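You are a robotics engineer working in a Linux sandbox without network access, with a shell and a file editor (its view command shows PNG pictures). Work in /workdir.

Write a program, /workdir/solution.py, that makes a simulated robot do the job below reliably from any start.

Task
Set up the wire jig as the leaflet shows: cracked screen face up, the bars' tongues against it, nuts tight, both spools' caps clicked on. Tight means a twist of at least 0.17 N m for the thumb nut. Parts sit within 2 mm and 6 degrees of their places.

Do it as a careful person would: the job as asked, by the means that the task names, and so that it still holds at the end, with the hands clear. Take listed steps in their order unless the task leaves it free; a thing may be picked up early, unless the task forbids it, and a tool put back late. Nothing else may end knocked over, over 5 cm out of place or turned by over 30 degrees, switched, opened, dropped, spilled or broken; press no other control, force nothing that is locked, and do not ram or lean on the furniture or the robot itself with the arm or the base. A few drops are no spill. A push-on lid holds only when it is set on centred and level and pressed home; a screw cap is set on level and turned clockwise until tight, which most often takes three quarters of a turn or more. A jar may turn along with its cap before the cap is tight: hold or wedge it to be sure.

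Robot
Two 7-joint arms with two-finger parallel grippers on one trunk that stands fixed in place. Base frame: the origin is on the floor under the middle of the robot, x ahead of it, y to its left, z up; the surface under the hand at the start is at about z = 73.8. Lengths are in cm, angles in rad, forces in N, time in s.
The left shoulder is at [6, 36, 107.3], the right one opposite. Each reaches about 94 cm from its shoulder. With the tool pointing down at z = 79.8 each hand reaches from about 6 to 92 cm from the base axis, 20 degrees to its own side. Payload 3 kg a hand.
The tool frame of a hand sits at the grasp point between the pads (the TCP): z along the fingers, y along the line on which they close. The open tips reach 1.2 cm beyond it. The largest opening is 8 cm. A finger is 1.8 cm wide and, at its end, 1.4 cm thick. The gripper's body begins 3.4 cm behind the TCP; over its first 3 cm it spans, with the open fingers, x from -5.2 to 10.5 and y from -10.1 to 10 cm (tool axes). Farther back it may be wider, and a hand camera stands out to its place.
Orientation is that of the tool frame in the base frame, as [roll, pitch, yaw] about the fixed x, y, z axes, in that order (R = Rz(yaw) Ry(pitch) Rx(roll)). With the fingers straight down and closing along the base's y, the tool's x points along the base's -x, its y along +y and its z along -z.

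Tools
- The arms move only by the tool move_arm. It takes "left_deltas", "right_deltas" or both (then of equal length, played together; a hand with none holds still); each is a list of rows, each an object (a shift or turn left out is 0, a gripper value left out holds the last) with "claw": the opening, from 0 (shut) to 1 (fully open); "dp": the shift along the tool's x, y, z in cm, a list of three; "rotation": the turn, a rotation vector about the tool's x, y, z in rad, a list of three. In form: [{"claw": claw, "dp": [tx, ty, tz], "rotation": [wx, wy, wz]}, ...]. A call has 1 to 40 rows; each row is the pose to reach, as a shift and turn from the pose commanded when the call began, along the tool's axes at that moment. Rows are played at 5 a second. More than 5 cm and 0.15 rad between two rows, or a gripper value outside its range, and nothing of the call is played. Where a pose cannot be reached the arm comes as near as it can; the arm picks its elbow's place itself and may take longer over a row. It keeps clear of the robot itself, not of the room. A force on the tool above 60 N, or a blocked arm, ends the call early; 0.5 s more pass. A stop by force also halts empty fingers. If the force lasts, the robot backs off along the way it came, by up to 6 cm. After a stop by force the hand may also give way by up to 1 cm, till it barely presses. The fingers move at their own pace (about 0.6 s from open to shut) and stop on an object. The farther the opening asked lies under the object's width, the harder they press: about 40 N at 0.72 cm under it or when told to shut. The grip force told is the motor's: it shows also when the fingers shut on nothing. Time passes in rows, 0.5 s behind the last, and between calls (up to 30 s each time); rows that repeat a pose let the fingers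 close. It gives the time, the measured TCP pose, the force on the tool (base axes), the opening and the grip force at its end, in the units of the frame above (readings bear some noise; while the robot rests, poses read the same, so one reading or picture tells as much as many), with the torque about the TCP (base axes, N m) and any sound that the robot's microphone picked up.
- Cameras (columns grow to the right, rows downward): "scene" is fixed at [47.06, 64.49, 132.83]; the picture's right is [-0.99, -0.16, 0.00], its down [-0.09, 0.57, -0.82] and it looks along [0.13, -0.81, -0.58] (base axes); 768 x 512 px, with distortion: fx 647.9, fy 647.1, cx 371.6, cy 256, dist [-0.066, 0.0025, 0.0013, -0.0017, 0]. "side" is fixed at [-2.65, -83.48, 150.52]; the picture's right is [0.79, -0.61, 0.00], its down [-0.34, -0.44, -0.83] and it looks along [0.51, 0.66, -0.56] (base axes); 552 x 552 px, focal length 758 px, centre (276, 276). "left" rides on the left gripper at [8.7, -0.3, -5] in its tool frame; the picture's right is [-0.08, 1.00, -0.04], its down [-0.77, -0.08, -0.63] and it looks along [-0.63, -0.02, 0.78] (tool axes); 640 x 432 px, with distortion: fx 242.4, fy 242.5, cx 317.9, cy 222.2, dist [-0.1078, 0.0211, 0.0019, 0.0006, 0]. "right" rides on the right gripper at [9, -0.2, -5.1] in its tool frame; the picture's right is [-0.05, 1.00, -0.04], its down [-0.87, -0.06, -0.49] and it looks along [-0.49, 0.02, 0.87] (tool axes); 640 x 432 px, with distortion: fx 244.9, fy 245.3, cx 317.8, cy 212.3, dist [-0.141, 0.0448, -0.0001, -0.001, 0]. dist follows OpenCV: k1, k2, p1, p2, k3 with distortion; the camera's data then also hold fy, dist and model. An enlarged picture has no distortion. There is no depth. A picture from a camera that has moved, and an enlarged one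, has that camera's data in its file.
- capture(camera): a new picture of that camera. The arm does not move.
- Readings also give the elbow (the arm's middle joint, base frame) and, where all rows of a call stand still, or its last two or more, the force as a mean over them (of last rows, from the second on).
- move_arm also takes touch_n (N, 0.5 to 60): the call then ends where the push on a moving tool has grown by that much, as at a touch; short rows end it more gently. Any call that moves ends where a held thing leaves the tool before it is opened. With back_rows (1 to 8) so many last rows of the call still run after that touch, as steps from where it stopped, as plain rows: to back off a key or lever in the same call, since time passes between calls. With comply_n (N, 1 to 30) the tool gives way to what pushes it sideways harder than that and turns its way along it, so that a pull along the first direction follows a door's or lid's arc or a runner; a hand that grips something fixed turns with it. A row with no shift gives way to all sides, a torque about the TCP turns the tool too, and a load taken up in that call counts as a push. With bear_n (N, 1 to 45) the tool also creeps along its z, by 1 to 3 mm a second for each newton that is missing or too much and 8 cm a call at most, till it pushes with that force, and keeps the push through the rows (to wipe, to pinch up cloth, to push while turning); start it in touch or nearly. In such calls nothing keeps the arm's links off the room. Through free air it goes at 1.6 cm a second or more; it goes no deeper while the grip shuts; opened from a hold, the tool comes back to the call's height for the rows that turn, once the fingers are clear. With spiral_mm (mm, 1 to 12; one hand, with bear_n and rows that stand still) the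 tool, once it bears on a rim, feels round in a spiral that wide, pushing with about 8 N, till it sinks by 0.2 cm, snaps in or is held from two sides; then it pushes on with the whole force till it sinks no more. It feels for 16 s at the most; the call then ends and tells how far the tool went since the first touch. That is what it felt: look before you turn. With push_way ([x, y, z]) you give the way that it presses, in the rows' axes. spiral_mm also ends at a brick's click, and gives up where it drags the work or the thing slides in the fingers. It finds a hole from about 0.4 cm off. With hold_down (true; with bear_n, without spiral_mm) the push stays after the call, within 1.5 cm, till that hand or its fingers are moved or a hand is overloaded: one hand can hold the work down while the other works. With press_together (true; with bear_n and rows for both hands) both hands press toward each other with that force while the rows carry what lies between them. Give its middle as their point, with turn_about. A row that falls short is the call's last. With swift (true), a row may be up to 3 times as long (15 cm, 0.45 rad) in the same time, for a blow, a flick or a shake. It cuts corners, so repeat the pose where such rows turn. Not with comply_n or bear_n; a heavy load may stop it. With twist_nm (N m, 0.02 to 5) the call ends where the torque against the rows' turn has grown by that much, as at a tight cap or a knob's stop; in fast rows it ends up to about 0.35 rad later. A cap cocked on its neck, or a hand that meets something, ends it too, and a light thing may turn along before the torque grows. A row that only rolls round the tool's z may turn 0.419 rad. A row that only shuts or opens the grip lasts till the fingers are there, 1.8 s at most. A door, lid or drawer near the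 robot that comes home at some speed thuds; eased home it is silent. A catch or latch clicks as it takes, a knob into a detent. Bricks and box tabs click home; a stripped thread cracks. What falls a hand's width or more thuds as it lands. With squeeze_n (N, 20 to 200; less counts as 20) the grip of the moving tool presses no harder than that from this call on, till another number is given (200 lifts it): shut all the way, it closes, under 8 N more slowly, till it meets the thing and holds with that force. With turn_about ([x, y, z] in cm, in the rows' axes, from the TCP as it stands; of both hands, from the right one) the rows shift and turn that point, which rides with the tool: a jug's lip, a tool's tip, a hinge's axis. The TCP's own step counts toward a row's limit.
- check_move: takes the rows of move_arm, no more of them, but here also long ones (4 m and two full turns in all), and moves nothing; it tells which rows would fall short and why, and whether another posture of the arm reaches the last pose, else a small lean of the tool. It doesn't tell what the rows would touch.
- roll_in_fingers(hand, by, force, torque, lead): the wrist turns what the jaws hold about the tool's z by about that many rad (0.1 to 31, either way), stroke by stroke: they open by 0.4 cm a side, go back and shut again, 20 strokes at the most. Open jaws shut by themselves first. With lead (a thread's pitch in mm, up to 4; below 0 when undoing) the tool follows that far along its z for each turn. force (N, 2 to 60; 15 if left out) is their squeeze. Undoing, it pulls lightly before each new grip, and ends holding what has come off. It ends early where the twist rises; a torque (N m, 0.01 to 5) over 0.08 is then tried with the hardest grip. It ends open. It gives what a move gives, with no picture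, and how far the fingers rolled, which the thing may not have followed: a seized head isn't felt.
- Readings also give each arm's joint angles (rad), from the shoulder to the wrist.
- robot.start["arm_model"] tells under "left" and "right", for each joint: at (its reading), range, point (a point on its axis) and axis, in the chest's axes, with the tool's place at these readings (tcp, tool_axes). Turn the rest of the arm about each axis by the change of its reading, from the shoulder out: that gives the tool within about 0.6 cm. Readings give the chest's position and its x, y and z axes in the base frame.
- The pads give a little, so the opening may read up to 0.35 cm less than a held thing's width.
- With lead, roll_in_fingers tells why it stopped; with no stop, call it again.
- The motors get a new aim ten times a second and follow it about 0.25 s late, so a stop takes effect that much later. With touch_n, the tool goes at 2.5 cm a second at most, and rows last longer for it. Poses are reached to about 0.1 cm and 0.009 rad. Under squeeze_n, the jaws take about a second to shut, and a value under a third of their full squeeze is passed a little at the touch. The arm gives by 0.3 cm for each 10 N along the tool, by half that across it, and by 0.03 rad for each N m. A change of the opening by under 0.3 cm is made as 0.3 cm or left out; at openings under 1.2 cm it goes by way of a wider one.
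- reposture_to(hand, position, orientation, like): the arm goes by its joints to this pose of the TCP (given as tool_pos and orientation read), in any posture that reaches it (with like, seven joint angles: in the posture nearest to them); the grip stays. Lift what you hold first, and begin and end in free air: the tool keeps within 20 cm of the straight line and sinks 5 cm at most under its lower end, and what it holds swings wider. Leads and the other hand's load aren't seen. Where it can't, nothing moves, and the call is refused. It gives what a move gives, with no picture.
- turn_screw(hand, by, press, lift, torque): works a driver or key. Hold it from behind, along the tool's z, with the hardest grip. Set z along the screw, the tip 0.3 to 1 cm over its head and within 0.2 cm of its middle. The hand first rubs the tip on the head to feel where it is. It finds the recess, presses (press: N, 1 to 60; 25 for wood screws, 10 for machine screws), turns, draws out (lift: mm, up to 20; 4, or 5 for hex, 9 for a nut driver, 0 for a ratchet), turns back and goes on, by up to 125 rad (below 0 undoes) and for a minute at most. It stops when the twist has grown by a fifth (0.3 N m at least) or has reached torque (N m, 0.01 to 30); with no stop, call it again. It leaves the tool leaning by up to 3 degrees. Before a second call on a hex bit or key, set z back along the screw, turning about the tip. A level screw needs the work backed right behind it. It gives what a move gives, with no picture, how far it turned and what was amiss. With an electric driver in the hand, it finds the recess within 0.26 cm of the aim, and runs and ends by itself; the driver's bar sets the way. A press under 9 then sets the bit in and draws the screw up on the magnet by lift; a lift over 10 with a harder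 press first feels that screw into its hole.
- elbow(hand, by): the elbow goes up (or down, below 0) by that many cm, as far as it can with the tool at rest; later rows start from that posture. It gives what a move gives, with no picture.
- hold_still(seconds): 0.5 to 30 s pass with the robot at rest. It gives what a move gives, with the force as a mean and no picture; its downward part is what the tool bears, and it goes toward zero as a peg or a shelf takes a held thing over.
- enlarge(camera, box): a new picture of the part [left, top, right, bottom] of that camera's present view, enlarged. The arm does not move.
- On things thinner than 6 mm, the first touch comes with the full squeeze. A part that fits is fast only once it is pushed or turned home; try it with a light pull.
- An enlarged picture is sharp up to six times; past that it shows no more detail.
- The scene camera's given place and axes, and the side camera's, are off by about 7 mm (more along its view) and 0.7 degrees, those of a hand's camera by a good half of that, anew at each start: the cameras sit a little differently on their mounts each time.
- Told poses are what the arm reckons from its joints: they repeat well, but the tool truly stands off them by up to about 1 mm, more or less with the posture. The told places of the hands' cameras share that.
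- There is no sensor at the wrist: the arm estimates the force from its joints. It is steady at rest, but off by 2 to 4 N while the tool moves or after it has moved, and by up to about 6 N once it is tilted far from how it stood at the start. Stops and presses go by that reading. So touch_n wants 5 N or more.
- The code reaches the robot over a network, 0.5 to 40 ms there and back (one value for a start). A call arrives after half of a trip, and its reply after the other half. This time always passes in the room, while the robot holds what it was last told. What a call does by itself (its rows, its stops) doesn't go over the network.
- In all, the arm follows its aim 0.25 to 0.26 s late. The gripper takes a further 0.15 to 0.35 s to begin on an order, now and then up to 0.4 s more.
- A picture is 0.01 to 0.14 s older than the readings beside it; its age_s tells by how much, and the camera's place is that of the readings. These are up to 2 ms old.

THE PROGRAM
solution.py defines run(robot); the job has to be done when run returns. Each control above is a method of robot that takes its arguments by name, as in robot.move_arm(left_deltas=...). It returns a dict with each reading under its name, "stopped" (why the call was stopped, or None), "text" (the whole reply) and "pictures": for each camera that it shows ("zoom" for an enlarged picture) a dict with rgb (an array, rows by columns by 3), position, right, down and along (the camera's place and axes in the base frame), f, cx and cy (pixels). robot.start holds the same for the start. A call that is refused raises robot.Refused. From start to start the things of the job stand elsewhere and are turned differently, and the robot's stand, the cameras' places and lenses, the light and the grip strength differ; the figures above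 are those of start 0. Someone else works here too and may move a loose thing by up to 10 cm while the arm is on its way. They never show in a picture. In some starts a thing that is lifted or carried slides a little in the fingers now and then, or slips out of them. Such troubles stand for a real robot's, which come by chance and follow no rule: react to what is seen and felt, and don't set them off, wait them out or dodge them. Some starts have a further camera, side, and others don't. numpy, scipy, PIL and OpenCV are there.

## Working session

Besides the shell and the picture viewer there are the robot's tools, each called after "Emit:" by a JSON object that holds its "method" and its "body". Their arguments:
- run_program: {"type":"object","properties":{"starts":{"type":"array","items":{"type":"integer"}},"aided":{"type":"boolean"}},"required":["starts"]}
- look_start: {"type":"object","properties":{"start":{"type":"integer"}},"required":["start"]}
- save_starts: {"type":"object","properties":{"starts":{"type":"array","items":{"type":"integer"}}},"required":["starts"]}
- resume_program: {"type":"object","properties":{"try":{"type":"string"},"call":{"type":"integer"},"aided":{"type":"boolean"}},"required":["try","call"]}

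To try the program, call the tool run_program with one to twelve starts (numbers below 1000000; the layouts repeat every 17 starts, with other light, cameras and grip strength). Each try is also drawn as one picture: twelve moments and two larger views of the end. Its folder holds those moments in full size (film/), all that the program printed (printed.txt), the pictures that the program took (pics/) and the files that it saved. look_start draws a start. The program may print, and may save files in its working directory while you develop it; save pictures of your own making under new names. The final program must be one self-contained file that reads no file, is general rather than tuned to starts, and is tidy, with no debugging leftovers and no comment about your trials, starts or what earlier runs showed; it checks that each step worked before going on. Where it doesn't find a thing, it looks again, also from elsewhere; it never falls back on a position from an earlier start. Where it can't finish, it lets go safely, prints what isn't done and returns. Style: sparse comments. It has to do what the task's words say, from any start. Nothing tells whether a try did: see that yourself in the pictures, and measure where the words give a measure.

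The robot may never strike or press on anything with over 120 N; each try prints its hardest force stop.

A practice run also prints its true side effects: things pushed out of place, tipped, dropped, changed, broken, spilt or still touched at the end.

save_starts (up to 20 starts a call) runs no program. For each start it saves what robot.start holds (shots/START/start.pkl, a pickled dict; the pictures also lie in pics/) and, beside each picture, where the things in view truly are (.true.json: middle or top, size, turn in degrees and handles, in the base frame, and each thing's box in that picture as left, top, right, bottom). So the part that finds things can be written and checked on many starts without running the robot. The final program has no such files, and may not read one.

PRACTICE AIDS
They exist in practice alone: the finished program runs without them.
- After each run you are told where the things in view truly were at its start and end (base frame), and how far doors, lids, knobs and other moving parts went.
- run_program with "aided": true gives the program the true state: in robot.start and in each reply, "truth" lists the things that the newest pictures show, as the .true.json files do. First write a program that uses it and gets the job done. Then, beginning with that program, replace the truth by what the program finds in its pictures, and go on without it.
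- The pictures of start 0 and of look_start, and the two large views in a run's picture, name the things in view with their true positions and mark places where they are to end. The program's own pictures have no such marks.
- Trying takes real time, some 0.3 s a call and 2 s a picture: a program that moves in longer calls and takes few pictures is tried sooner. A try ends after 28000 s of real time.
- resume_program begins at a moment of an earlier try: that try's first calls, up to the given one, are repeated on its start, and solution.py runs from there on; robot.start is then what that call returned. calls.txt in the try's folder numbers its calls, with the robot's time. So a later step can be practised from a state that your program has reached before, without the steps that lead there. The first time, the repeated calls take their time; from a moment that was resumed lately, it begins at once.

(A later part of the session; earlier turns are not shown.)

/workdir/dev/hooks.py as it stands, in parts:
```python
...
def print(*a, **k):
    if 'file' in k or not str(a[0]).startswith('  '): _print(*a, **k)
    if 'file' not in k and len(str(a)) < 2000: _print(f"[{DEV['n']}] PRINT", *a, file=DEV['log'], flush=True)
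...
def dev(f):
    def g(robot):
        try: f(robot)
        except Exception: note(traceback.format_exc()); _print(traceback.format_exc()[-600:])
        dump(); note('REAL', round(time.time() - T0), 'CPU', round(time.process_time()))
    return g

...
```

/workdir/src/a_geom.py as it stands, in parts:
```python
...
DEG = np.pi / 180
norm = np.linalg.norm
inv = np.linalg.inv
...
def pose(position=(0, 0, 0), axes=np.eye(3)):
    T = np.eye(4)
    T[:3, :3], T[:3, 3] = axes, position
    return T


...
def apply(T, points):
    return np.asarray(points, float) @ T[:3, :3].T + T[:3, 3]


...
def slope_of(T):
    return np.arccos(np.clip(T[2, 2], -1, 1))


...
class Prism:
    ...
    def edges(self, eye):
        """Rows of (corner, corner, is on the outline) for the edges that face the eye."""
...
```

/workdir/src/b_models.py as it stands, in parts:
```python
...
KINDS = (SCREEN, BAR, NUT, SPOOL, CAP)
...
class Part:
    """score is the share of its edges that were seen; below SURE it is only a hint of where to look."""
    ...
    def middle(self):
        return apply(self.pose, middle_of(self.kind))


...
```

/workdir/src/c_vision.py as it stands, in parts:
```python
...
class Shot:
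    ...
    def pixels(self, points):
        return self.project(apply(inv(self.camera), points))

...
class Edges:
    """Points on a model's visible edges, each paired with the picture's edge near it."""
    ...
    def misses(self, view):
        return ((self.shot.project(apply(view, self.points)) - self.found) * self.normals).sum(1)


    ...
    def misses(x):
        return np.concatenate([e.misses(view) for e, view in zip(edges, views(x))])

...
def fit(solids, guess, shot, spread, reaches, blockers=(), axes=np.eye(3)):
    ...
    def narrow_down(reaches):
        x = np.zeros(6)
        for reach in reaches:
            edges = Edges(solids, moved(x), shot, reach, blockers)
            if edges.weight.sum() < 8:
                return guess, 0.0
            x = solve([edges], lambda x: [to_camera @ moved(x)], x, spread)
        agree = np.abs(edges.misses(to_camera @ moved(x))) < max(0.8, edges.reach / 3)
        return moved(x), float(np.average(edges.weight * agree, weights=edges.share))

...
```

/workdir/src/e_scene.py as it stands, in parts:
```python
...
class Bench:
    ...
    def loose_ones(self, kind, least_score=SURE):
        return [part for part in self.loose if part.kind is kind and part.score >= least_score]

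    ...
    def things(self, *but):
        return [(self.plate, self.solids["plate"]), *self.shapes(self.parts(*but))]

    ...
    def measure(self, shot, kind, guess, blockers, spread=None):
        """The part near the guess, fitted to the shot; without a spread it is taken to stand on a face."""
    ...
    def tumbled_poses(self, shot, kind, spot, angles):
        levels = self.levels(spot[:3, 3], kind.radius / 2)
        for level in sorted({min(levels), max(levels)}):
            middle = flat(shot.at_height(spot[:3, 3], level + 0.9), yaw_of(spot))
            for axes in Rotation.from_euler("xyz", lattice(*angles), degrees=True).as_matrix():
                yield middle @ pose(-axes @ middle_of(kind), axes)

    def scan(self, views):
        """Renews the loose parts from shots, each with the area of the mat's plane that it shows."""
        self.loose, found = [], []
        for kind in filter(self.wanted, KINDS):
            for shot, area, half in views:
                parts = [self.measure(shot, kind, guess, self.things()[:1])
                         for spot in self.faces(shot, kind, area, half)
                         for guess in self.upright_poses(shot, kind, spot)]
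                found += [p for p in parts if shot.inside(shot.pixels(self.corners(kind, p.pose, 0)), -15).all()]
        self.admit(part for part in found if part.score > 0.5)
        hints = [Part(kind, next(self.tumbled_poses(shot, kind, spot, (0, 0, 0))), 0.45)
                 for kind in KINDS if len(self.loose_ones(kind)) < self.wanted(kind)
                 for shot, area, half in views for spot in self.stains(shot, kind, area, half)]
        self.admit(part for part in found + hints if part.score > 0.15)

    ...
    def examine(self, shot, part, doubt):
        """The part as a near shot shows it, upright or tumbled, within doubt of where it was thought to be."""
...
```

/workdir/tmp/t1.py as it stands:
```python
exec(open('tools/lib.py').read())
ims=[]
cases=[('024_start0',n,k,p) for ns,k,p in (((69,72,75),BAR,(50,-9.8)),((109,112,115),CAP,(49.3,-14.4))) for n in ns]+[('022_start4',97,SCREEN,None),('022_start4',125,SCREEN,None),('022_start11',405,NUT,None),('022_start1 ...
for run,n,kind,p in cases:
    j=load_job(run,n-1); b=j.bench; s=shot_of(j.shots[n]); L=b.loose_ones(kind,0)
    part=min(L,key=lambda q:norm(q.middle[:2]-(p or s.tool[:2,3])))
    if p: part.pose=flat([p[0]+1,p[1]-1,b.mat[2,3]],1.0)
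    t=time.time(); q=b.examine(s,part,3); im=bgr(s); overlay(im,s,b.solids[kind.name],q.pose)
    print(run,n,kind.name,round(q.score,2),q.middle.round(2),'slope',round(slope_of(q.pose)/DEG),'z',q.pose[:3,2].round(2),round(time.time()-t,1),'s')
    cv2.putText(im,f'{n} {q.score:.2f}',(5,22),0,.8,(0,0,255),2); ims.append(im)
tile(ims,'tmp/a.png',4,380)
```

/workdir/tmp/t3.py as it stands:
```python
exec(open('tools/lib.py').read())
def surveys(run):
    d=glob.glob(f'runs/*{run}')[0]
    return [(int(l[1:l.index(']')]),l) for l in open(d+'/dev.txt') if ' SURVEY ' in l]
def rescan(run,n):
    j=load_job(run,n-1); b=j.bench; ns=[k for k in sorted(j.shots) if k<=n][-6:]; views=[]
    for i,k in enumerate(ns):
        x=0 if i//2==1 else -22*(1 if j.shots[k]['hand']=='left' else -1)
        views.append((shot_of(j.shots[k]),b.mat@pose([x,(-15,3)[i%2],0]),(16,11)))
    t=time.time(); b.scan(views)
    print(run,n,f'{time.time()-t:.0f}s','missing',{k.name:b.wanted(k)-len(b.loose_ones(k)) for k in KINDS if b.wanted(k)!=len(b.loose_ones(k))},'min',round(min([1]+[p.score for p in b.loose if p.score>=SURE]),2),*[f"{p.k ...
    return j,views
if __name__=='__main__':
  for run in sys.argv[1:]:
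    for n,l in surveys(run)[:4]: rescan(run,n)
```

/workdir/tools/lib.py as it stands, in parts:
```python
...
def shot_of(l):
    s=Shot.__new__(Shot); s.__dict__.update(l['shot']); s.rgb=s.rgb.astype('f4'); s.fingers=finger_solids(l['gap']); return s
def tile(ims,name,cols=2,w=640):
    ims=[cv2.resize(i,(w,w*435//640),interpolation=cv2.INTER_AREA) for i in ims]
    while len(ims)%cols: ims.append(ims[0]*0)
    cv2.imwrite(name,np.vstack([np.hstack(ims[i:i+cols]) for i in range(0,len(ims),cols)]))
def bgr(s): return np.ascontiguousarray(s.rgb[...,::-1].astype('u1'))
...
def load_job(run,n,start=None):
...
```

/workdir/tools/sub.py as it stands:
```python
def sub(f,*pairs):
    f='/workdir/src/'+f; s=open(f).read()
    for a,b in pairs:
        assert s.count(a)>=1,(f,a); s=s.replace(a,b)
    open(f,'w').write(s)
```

```bash
cd /workdir && cat > tmp/t4.py <<'E'
exec(open('tools/lib.py').read())
K={k.name:k for k in KINDS}
for run in sys.argv[1:]:
    d=glob.glob(f'runs/*{run}')[0]; out=[]
    for l in open(d+'/dev.txt'):
        m=re.match(r'\[(\d+)\]    part (\w+) ([\d.]+) \[([^\]]*)\]',l)
        if not m: continue
        n,kind,sc,p=int(m[1]),K[m[2]],float(m[3]),np.array(m[4].split(),float)
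        j=load_job(run,n-1); b=j.bench; part=min(b.loose_ones(kind,0),key=lambda q:norm(q.pose[:3,3]-p))
        q=b.examine(shot_of(j.shots[n]),part,1.5); dd=q.pose[:3,3]-p; sl=slope_of(q.pose)/DEG
        out.append(f'{kind.name[:2]}{q.score:.2f}'+(f'(n{n} was {sc} d{dd.round(2)} s{sl:.0f})' if norm(dd)>0.12 or sl>4 else ''))
    print(run,*out,flush=True)
E
python tmp/t4.py 022_start4 022_start11 022_start15 022_start12 020_start1 022_start14 020_start0 > tmp/o1 2>&1 & python tmp/t4.py 020_start2 022_start6 022_start3 022_start5 022_start7 022_start8 022_start9 022_start10 > tmp/o2 2>&1; wait; cat tmp/o1 tmp/o2
```

```text
022_start4 sc1.00 sc0.98(n153 was 0.98 d[-0. -0.  0.] s6) ba0.73(n174 was 0.67 d[-0.21  0.03 -0.22] s1) ba0.67 ba0.76(n216 was 0.72 d[-0.06  0.07 -0.1 ] s1) ba0.86(n238 was 0.85 d[ 0.09 -0.1  -0.11] s1) ba0.94 nu0.94 nu0.92 nu0.91 nu0.97 nu0.89 nu0.91 nu0.89 nu0.95
022_start11 sc1.00 ba0.87 ba0.80 ba0.92 ba0.95 ba0.94 nu0.97 nu0.96 nu0.94 nu0.93 nu0.70(n405 was 0.78 d[-0.01 -0.02  1.77] s180)
022_start15 sc0.99 ba0.79 ba0.73 ba0.86 ba0.93 ba0.95 nu0.93 nu0.95 nu0.94
022_start12 sc0.99 sc0.98 sc1.00 sc0.89 ba0.84(n154 was 0.67 d[ 0.03  0.17 -0.17] s1) ba0.00(n199 was 0.83 d[ 0.2   0.88 -0.03] s0) ba0.00(n204 was 0.95 d[-0.07 -0.1   0.16] s12) ba0.84(n216 was 0.7 d[ 0.19  0.   -0.21] s1) ba0.87 ba0.82(n243 was 0.67 d[-0.05  0.22 -0.22] s0)
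020_start1 sc0.98 ba0.68 ba0.73 ba0.93 ba0.66 ba0.84 ba0.85 nu0.98 nu0.96 nu0.91 nu0.95 nu0.98 nu0.96 sp0.98
022_start14 sc1.00 ba0.74 ba0.97 ba0.86 ba0.88
020_start0 sc1.00 ba0.89 ba0.99 ba0.89 ba0.90(n140 was 0.9 d[-0.  0. -0.] s10) ba0.94 nu0.93 nu0.94 nu0.92 nu0.92 sp0.93 sp0.93 ca0.84 ca0.88
020_start2 sc1.00 sc1.00 ba0.78 ba0.93 ba0.92 ba0.90 nu0.95 nu0.97 nu0.97 nu0.94 sp0.96 sp0.96 ca0.92 ca0.90
022_start6 sc0.99 ba0.94 ba0.93 ba0.71 ba0.97 nu0.93 nu0.91 nu0.99 nu0.96
022_start3 sc1.00 ba0.96 ba0.89 ba0.87 ba0.92 nu0.98 nu0.97 nu0.92 nu0.98 sp0.96 sp0.96 ca0.88 ca0.82
022_start5 sc1.00 sc1.00 ba0.86 ba0.96 ba0.83 ba0.72(n157 was 0.72 d[-0.02 -0.    0.02] s12) ba0.69(n160 was 0.69 d[ 0.  0. -0.] s13) nu0.96 nu0.93 nu0.93 nu0.95 nu0.92 nu0.94 nu0.92
022_start7 sc1.00 sc1.00 ba0.84(n101 was 0.77 d[-0.1  -0.1  -0.16] s0) ba0.82(n131 was 0.78 d[-0.1  -0.09 -0.1 ] s0) ba0.94 ba0.85 ba0.81(n185 was 0.75 d[-0.    0.15 -0.16] s1) ba0.87 ba0.86 nu0.89 nu0.91 nu0.93 nu0.93 sp0.91 sp0.95 ca0.89 ca0.92
022_start8 sc0.99 ba0.85 ba0.91 ba0.86(n147 was 0.85 d[ 0.09 -0.07 -0.1 ] s1) ba0.84 ba0.85(n181 was 0.81 d[ 0.13 -0.03 -0.1 ] s1) nu0.93 nu0.96 nu0.97 nu0.83 nu0.97 nu0.92 nu0.93 nu0.93 sp0.99 sp0.94 ca0.96 ca0.91
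022_start9 sc0.99 ba0.62 ba0.91 ba0.93 ba0.91 ba0.79 nu0.95 nu0.97 nu0.94 nu0.93 nu0.93 nu0.94 sp0.95 sp0.95 ca0.93 ca0.88
022_start10 sc1.00 ba0.90 ba0.87 ba0.88 ba0.87 ba0.91 nu0.94 nu0.93 nu0.95 nu0.92 nu0.92 nu0.95 nu0.94
```

```bash
cd /workdir && cat > tmp/t5.py <<'E'
exec(open('tools/lib.py').read())
K={k.name:k for k in KINDS}; ims=[]
for run,idx in (('022_start9',[1]),('020_start1',[1,4]),('022_start4',[3]),('022_start12',[5,6]),('022_start5',[5]),('022_start6',[3])):
    d=glob.glob(f'runs/*{run}')[0]; out=[]
    ms=[m for m in (re.match(r'\[(\d+)\]    part (\w+) ([\d.]+) \[([^\]]*)\]',l) for l in open(d+'/dev.txt')) if m]
    for i in idx:
        m=ms[i]; n,kind,sc,p=int(m[1]),K[m[2]],float(m[3]),np.array(m[4].split(),float)
        j=load_job(run,n); b=j.bench; part=min(b.loose_ones(kind,0),key=lambda q:norm(q.pose[:3,3]-p)); s=shot_of(j.shots[n])
        q=b.measure(s,kind,part.pose,b.things(part)); im=bgr(s)
        e=Edges(b.solids['bar'],q.pose,s,.06,b.things(part)); ok=np.abs(e.misses(inv(s.camera)@q.pose))<max(.8,e.reach/3)
        c=s.pixels(q.middle[None])[0].astype(int); im=cv2.resize(im,None,fx=2,fy=2)
        for u,w,o in zip(s.pixels(apply(q.pose,e.points)),e.weight,ok): cv2.circle(im,tuple(np.round((u*2+.5)*16).astype(int)),16,(0,255,0) if o and w>.5 else (0,0,255) if w>.5 else (0,255,255),-1,cv2.LINE_AA,4)
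        im=cv2.getRectSubPix(im,(560,380),tuple(map(float,c*2)))
        cv2.putText(im,f'{run[4:]} {n} {q.score:.2f}',(5,22),0,.8,(0,0,255),2); ims.append(im)
tile(ims,'tmp/a.png',3,500)
E
python tmp/t5.py
```

```text
(no output)
```

View /workdir/tmp/a.png

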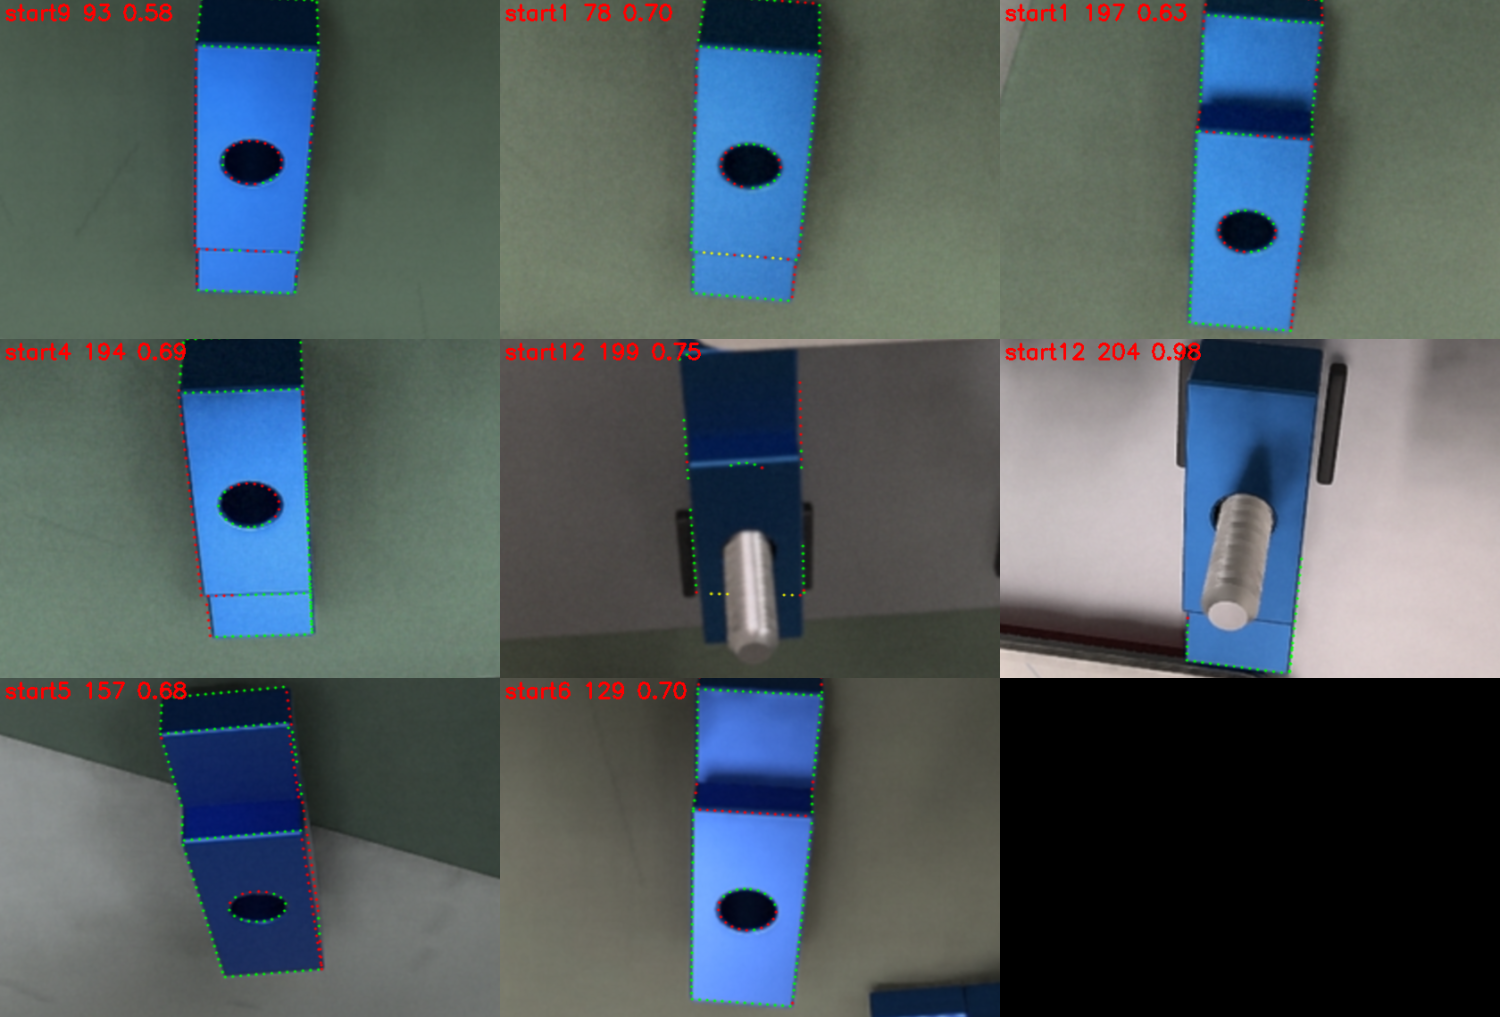

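```bash
cd /workdir && cat > tmp/p.py <<'E'
exec(open('/workdir/tools/sub.py').read())
sub('c_vision.py',('< max(0.8, edges.reach / 3)','< edges.reach / 2'))
sub('e_scene.py',
('''        hints = [Part(kind, next(self.tumbled_poses(shot, kind, spot, (0, 0, 0))), 0.45)
''','''        hints = [Part(kind, next(self.tumbled_poses(shot, kind, spot, (0, 0, 0))), 0.5 - norm(spot - self.plate) / 300)
'''),
('if part.score > 0.15)','if part.score > 0.3)'))
E
python tmp/p.py
(python tmp/t3.py 024_start0 022_start4 022_start11 022_start15 022_start12 020_start1 022_start14; python tmp/t1.py;  python tmp/t4.py 022_start4 022_start11 020_start1 )> tmp/o1 2>&1 & (python tmp/t3.py 020_start0 020_start2 020_start6 022_start3 022_start5 022_start7 022_start8 022_start9 022_start10;  python tmp/t4.py 022_start5 022_start7 022_start8 022_start9 ) > tmp/o2 2>&1; wait; cat tmp/o1 tmp/o2
```

```text
024_start0 148 9s missing {'bar': 1, 'cap': 1} min 0.76 bar[82.4, 13.0, 74.7]0.89 cap[49.4, -14.4, 75.1]0.51 bar[50.0, -9.8, 74.8]0.48
022_start4 57 11s missing {} min 0.72
022_start4 89 11s missing {} min 0.64 screen[61.3, -6.0, 75.5]0.64
022_start4 117 10s missing {} min 0.66 screen[61.9, -7.1, 75.4]0.66
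022_start4 145 11s missing {'nut': 1, 'cap': 1} min 0.76 cap[50.5, -20.6, 76.2]0.41
022_start11 57 10s missing {} min 0.74
022_start11 397 2s missing {'spool': 1} min 0.7 spool[60.5, -3.5, 75.6]0.46 spool[40.4, 9.1, 75.3]0.41 spool[64.1, 24.1, 77.6]0.37
022_start11 429 2s missing {'nut': 1} min 0.64 nut[75.3, -2.8, 75.9]0.41 nut[38.5, 22.9, 75.3]0.41 nut[38.3, 24.5, 75.3]0.41 nut[37.8, 29.0, 75.3]0.40
022_start11 457 2s missing {} min 0.69
022_start15 57 9s missing {} min 0.73
022_start15 279 2s missing {} min 0.8
022_start15 328 3s missing {} min 0.83
022_start15 356 2s missing {} min 0.81
022_start12 57 10s missing {} min 0.68
022_start12 104 10s missing {} min 0.77
022_start12 127 9s missing {} min 0.72
022_start12 191 6s missing {'cap': 2} min 0.72
020_start1 54 10s missing {'spool': 1} min 0.74 spool[58.3, -20.4, 75.8]0.54 spool[60.0, 5.8, 76.6]0.41 spool[49.5, 5.2, 75.5]0.41 spool[50.8, 11.0, 75.5]0.41
020_start1 124 6s missing {} min 0.81
020_start1 190 7s missing {} min 0.63
020_start1 630 2s missing {} min 0.83
022_start14 57 10s missing {} min 0.7 bar[90.4, 19.8, 74.5]0.91
022_start14 182 9s missing {} min 0.69 bar[90.3, 19.8, 74.5]0.92
022_start14 207 8s missing {} min 0.7 bar[90.9, 19.7, 73.9]0.93
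022_start14 232 8s missing {} min 0.79 bar[90.4, 19.8, 74.5]0.93
024_start0 69 bar 0.8 [50.05 -9.9  74.92] slope 89 z [0.   1.   0.02] 3.5 s
024_start0 72 bar 0.81 [50.11 -9.75 74.95] slope 86 z [0.02 1.   0.07] 3.5 s
024_start0 75 bar 0.89 [49.98 -9.83 74.98] slope 90 z [ 0.02  1.   -0.  ] 2.8 s
024_start0 109 cap 0.83 [ 49.26 -14.38  75.16] slope 87 z [-0.3  -0.95  0.05] 2.1 s
024_start0 112 cap 0.79 [ 49.33 -14.4   75.19] slope 87 z [-0.3  -0.95  0.06] 2.0 s
024_start0 115 cap 0.78 [ 49.21 -14.31  75.22] slope 87 z [-0.3  -0.95  0.05] 2.0 s
022_start4 97 screen 0.08 [56.89 -5.03 77.48] slope 10 z [-0.13 -0.11  0.98] 7.9 s
022_start4 125 screen 0.93 [59.61 -6.5  76.54] slope 6 z [-0.1   0.01  1.  ] 12.0 s
022_start11 405 nut 0.79 [77.94 -3.31 75.72] slope 180 z [ 0.  0. -1.] 4.3 s
022_start11 437 nut 0.75 [75.5  -2.74 75.72] slope 180 z [-0.  0. -1.] 2.4 s
022_start15 336 nut 0.83 [77.02 -2.02 75.17] slope 9 z [-0.08  0.13  0.99] 2.3 s
022_start15 364 nut 0.9 [77.   -2.02 75.18] slope 9 z [-0.08  0.13  0.99] 2.3 s
022_start4 sc1.00 sc1.00(n153 was 0.98 d[-0. -0.  0.] s6) ba0.95 ba0.75 ba0.91 ba0.93 ba0.97 nu0.96 nu0.92 nu0.91 nu0.98 nu0.92 nu0.93 nu0.91 nu0.96
022_start11 sc1.00 ba0.92 ba0.92 ba0.96 ba0.97 ba0.97 nu0.98 nu0.97 nu0.94 nu0.95 nu0.79(n405 was 0.78 d[-0.01 -0.02  1.77] s180)
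020_start1 sc0.99 ba0.90 ba0.92 ba0.98 ba0.98 ba0.93 ba0.94 nu0.98 nu0.98 nu0.91 nu0.96 nu0.98 nu0.96 sp0.99
020_start0 54 10s missing {} min 0.74 bar[82.4, 13.0, 74.7]0.90
020_start2 54 11s missing {} min 0.67
020_start2 491 0s missing {} min 0.66
020_start6 54 9s missing {} min 0.68
020_start6 73 9s missing {'spool': 1} min 0.74 spool[67.5, -14.8, 75.6]0.53 spool[62.3, 8.2, 76.3]0.35 spool[76.4, -0.1, 77.0]0.32
022_start3 57 9s missing {} min 0.71
022_start3 329 2s missing {'spool': 1} min 0.76 spool[54.1, -11.9, 75.8]0.58 spool[62.5, 13.6, 77.7]0.42 spool[49.0, 7.9, 76.4]0.31
022_start3 453 2s missing {} min 0.63
022_start5 57 9s missing {} min 0.68 bar[75.5, 5.2, 75.1]0.92
022_start5 218 2s missing {'cap': 2} min 0.62
022_start5 262 2s missing {'nut': 1} min 0.74 nut[67.5, -3.0, 76.6]0.59
022_start5 306 2s missing {'nut': 1, 'cap': 2} min 0.8 nut[66.9, -1.9, 76.9]0.46 nut[56.7, -37.5, 75.5]0.41
022_start7 57 9s missing {} min 0.74
022_start7 123 6s missing {} min 0.67
022_start8 57 10s missing {} min 0.78
022_start8 139 8s missing {} min 0.79
022_start8 244 2s missing {} min 0.78
022_start8 429 2s missing {} min 0.72
022_start9 57 10s missing {} min 0.66
022_start10 57 10s missing {} min 0.72
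022_start10 179 8s missing {} min 0.73
022_start10 243 2s missing {} min 0.61
022_start10 287 2s missing {'nut': 1} min 0.65 nut[71.8, 2.6, 77.4]0.46
022_start5 sc1.00 sc1.00 ba0.98 ba0.98 ba0.98 ba0.89(n157 was 0.72 d[-0.27 -0.11  0.27] s12) ba0.81(n160 was 0.69 d[ 0.  0. -0.] s13) nu0.96 nu0.95 nu0.95 nu0.96 nu0.93 nu0.95 nu0.95
022_start7 sc1.00 sc1.00 ba0.93(n101 was 0.77 d[-0.1  -0.11 -0.16] s0) ba0.91(n131 was 0.78 d[-0.1  -0.09 -0.1 ] s0) ba0.96 ba0.99 ba0.96 ba0.97 ba0.94 nu0.93 nu0.95 nu0.96 nu0.95 sp0.96 sp0.96 ca0.91 ca0.94
022_start8 sc1.00 ba0.92 ba0.96 ba0.97 ba0.91 ba0.97 nu0.95 nu0.98 nu0.97 nu0.92 nu0.98 nu0.96 nu0.97 nu0.94 sp0.99 sp0.95 ca0.98 ca0.92
022_start9 sc1.00 ba0.99 ba0.99 ba0.97 ba0.98 ba0.96 nu0.95 nu0.97 nu0.94 nu0.94 nu0.95 nu0.95 sp0.96 sp0.96 ca0.95 ca0.90
```

```bash
cd /workdir && python - <<'E'
import re,glob,numpy as np
for d in sorted(glob.glob('runs/02[02]_*')):
    out=[]
    for l in open(d+'/dev.txt'):
        m=re.match(r"\[(\d+)\]    fit \['(\w+)'\] ([\d.]+) \[[^\]]*\] d \[([^\]]*)\] r \[([^\]]*)\]",l)
        if m and m[2]!='plate':
            dd=np.array(m[4].split(),float); r=np.array(m[5].split(),float)
            if np.linalg.norm(dd)>0.2 or np.linalg.norm(r)>3 or float(m[3])<0.6: out.append(f'{m[1]}{m[2]}{m[3]} {dd.round(2).tolist()} {r.tolist()}')
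        if 'left the tool' in l and 'PRINT' not in l: out.append('SLIP'+l[:60])
    print(d[5:],*out,sep='\n   ')
E
grep low runs/024_start0/dev.txt
```

```text
020_start0
   441spool0.52 [-0.14, -0.04, -0.13] [0.0, 0.8, 0.0]
020_start1
   267nut0.64 [0.07, 0.24, -0.08] [1.4, -0.2, 0.3]
020_start2
020_start6
022_start10
   257nut0.98 [0.05, -0.01, -0.05] [4.0, -0.2, 0.4]
   301nut0.98 [0.05, -0.01, -0.06] [4.2, -0.2, 0.6]
   345nut0.99 [0.06, 0.0, -0.05] [3.1, -0.2, 0.2]
   389nut0.99 [0.06, 0.0, -0.05] [4.2, -0.2, 0.1]
022_start11
   SLIP[377] travel/move R8 t 621.2 [71.16, 2.88, 82.18] F [1.1, 0.
   SLIP[409] travel/move R10 t 672.2 [69.94, -2.4, 82.17] F [1.6, 0
022_start12
   SLIP[81] travel/move L23 t 146.8 [62.65, -12.42, 78.36] F [0.3, 
   249bar0.58 [0.09, 0.01, -0.06] [-1.0, 0.4, 0.1]
022_start14
022_start15
   SLIP[308] travel/move R12 t 491.1 [73.98, -1.89, 81.97] F [-0.5,
022_start3
022_start4
   SLIP[66] travel/move R24 t 124.1 [65.61, -6.0, 82.54] F [-0.3, -
   424nut0.84 [-0.1, 0.1, -0.04] [2.5, 1.9, 0.5]
   469nut0.95 [-0.02, 0.06, -0.04] [3.6, 2.5, -0.3]
   513nut0.92 [-0.03, 0.07, -0.04] [4.2, 1.8, -0.4]
   557nut0.94 [0.0, 0.04, -0.04] [3.7, 1.4, -0.2]
   SLIP[599] travel/move L3 t 921.0 [71.71, 3.32, 81.99] F [0.6, -1
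   633nut0.92 [-0.04, 0.09, -0.05] [4.3, 2.1, -0.4]
022_start5
   232nut0.82 [-0.0, 0.04, -0.02] [3.8, -1.0, 0.9]
   320nut0.72 [-0.02, -0.04, -0.04] [3.3, -0.8, 0.7]
   SLIP[363] travel/move R3 t 541.4 [66.47, -2.91, 81.19] F [-0.5, 
   403nut0.73 [-0.02, -0.02, -0.02] [3.6, -0.8, 0.7]
   447nut0.75 [-0.01, 0.01, -0.04] [3.2, -0.8, 0.6]
022_start6
   155bar0.72 [0.04, 0.2, -0.17] [-2.5, -0.0, 0.1]
   233nut0.93 [0.05, 0.08, -0.03] [4.5, -0.9, 0.6]
   277nut0.77 [0.04, 0.21, -0.08] [5.2, 0.1, -0.5]
022_start7
022_start8
022_start9
[62] low 0.3625210213422463
[83] low 0.723501999813962
[102] low 0.5800479723812515
[121] low 1.5933180557099575
```

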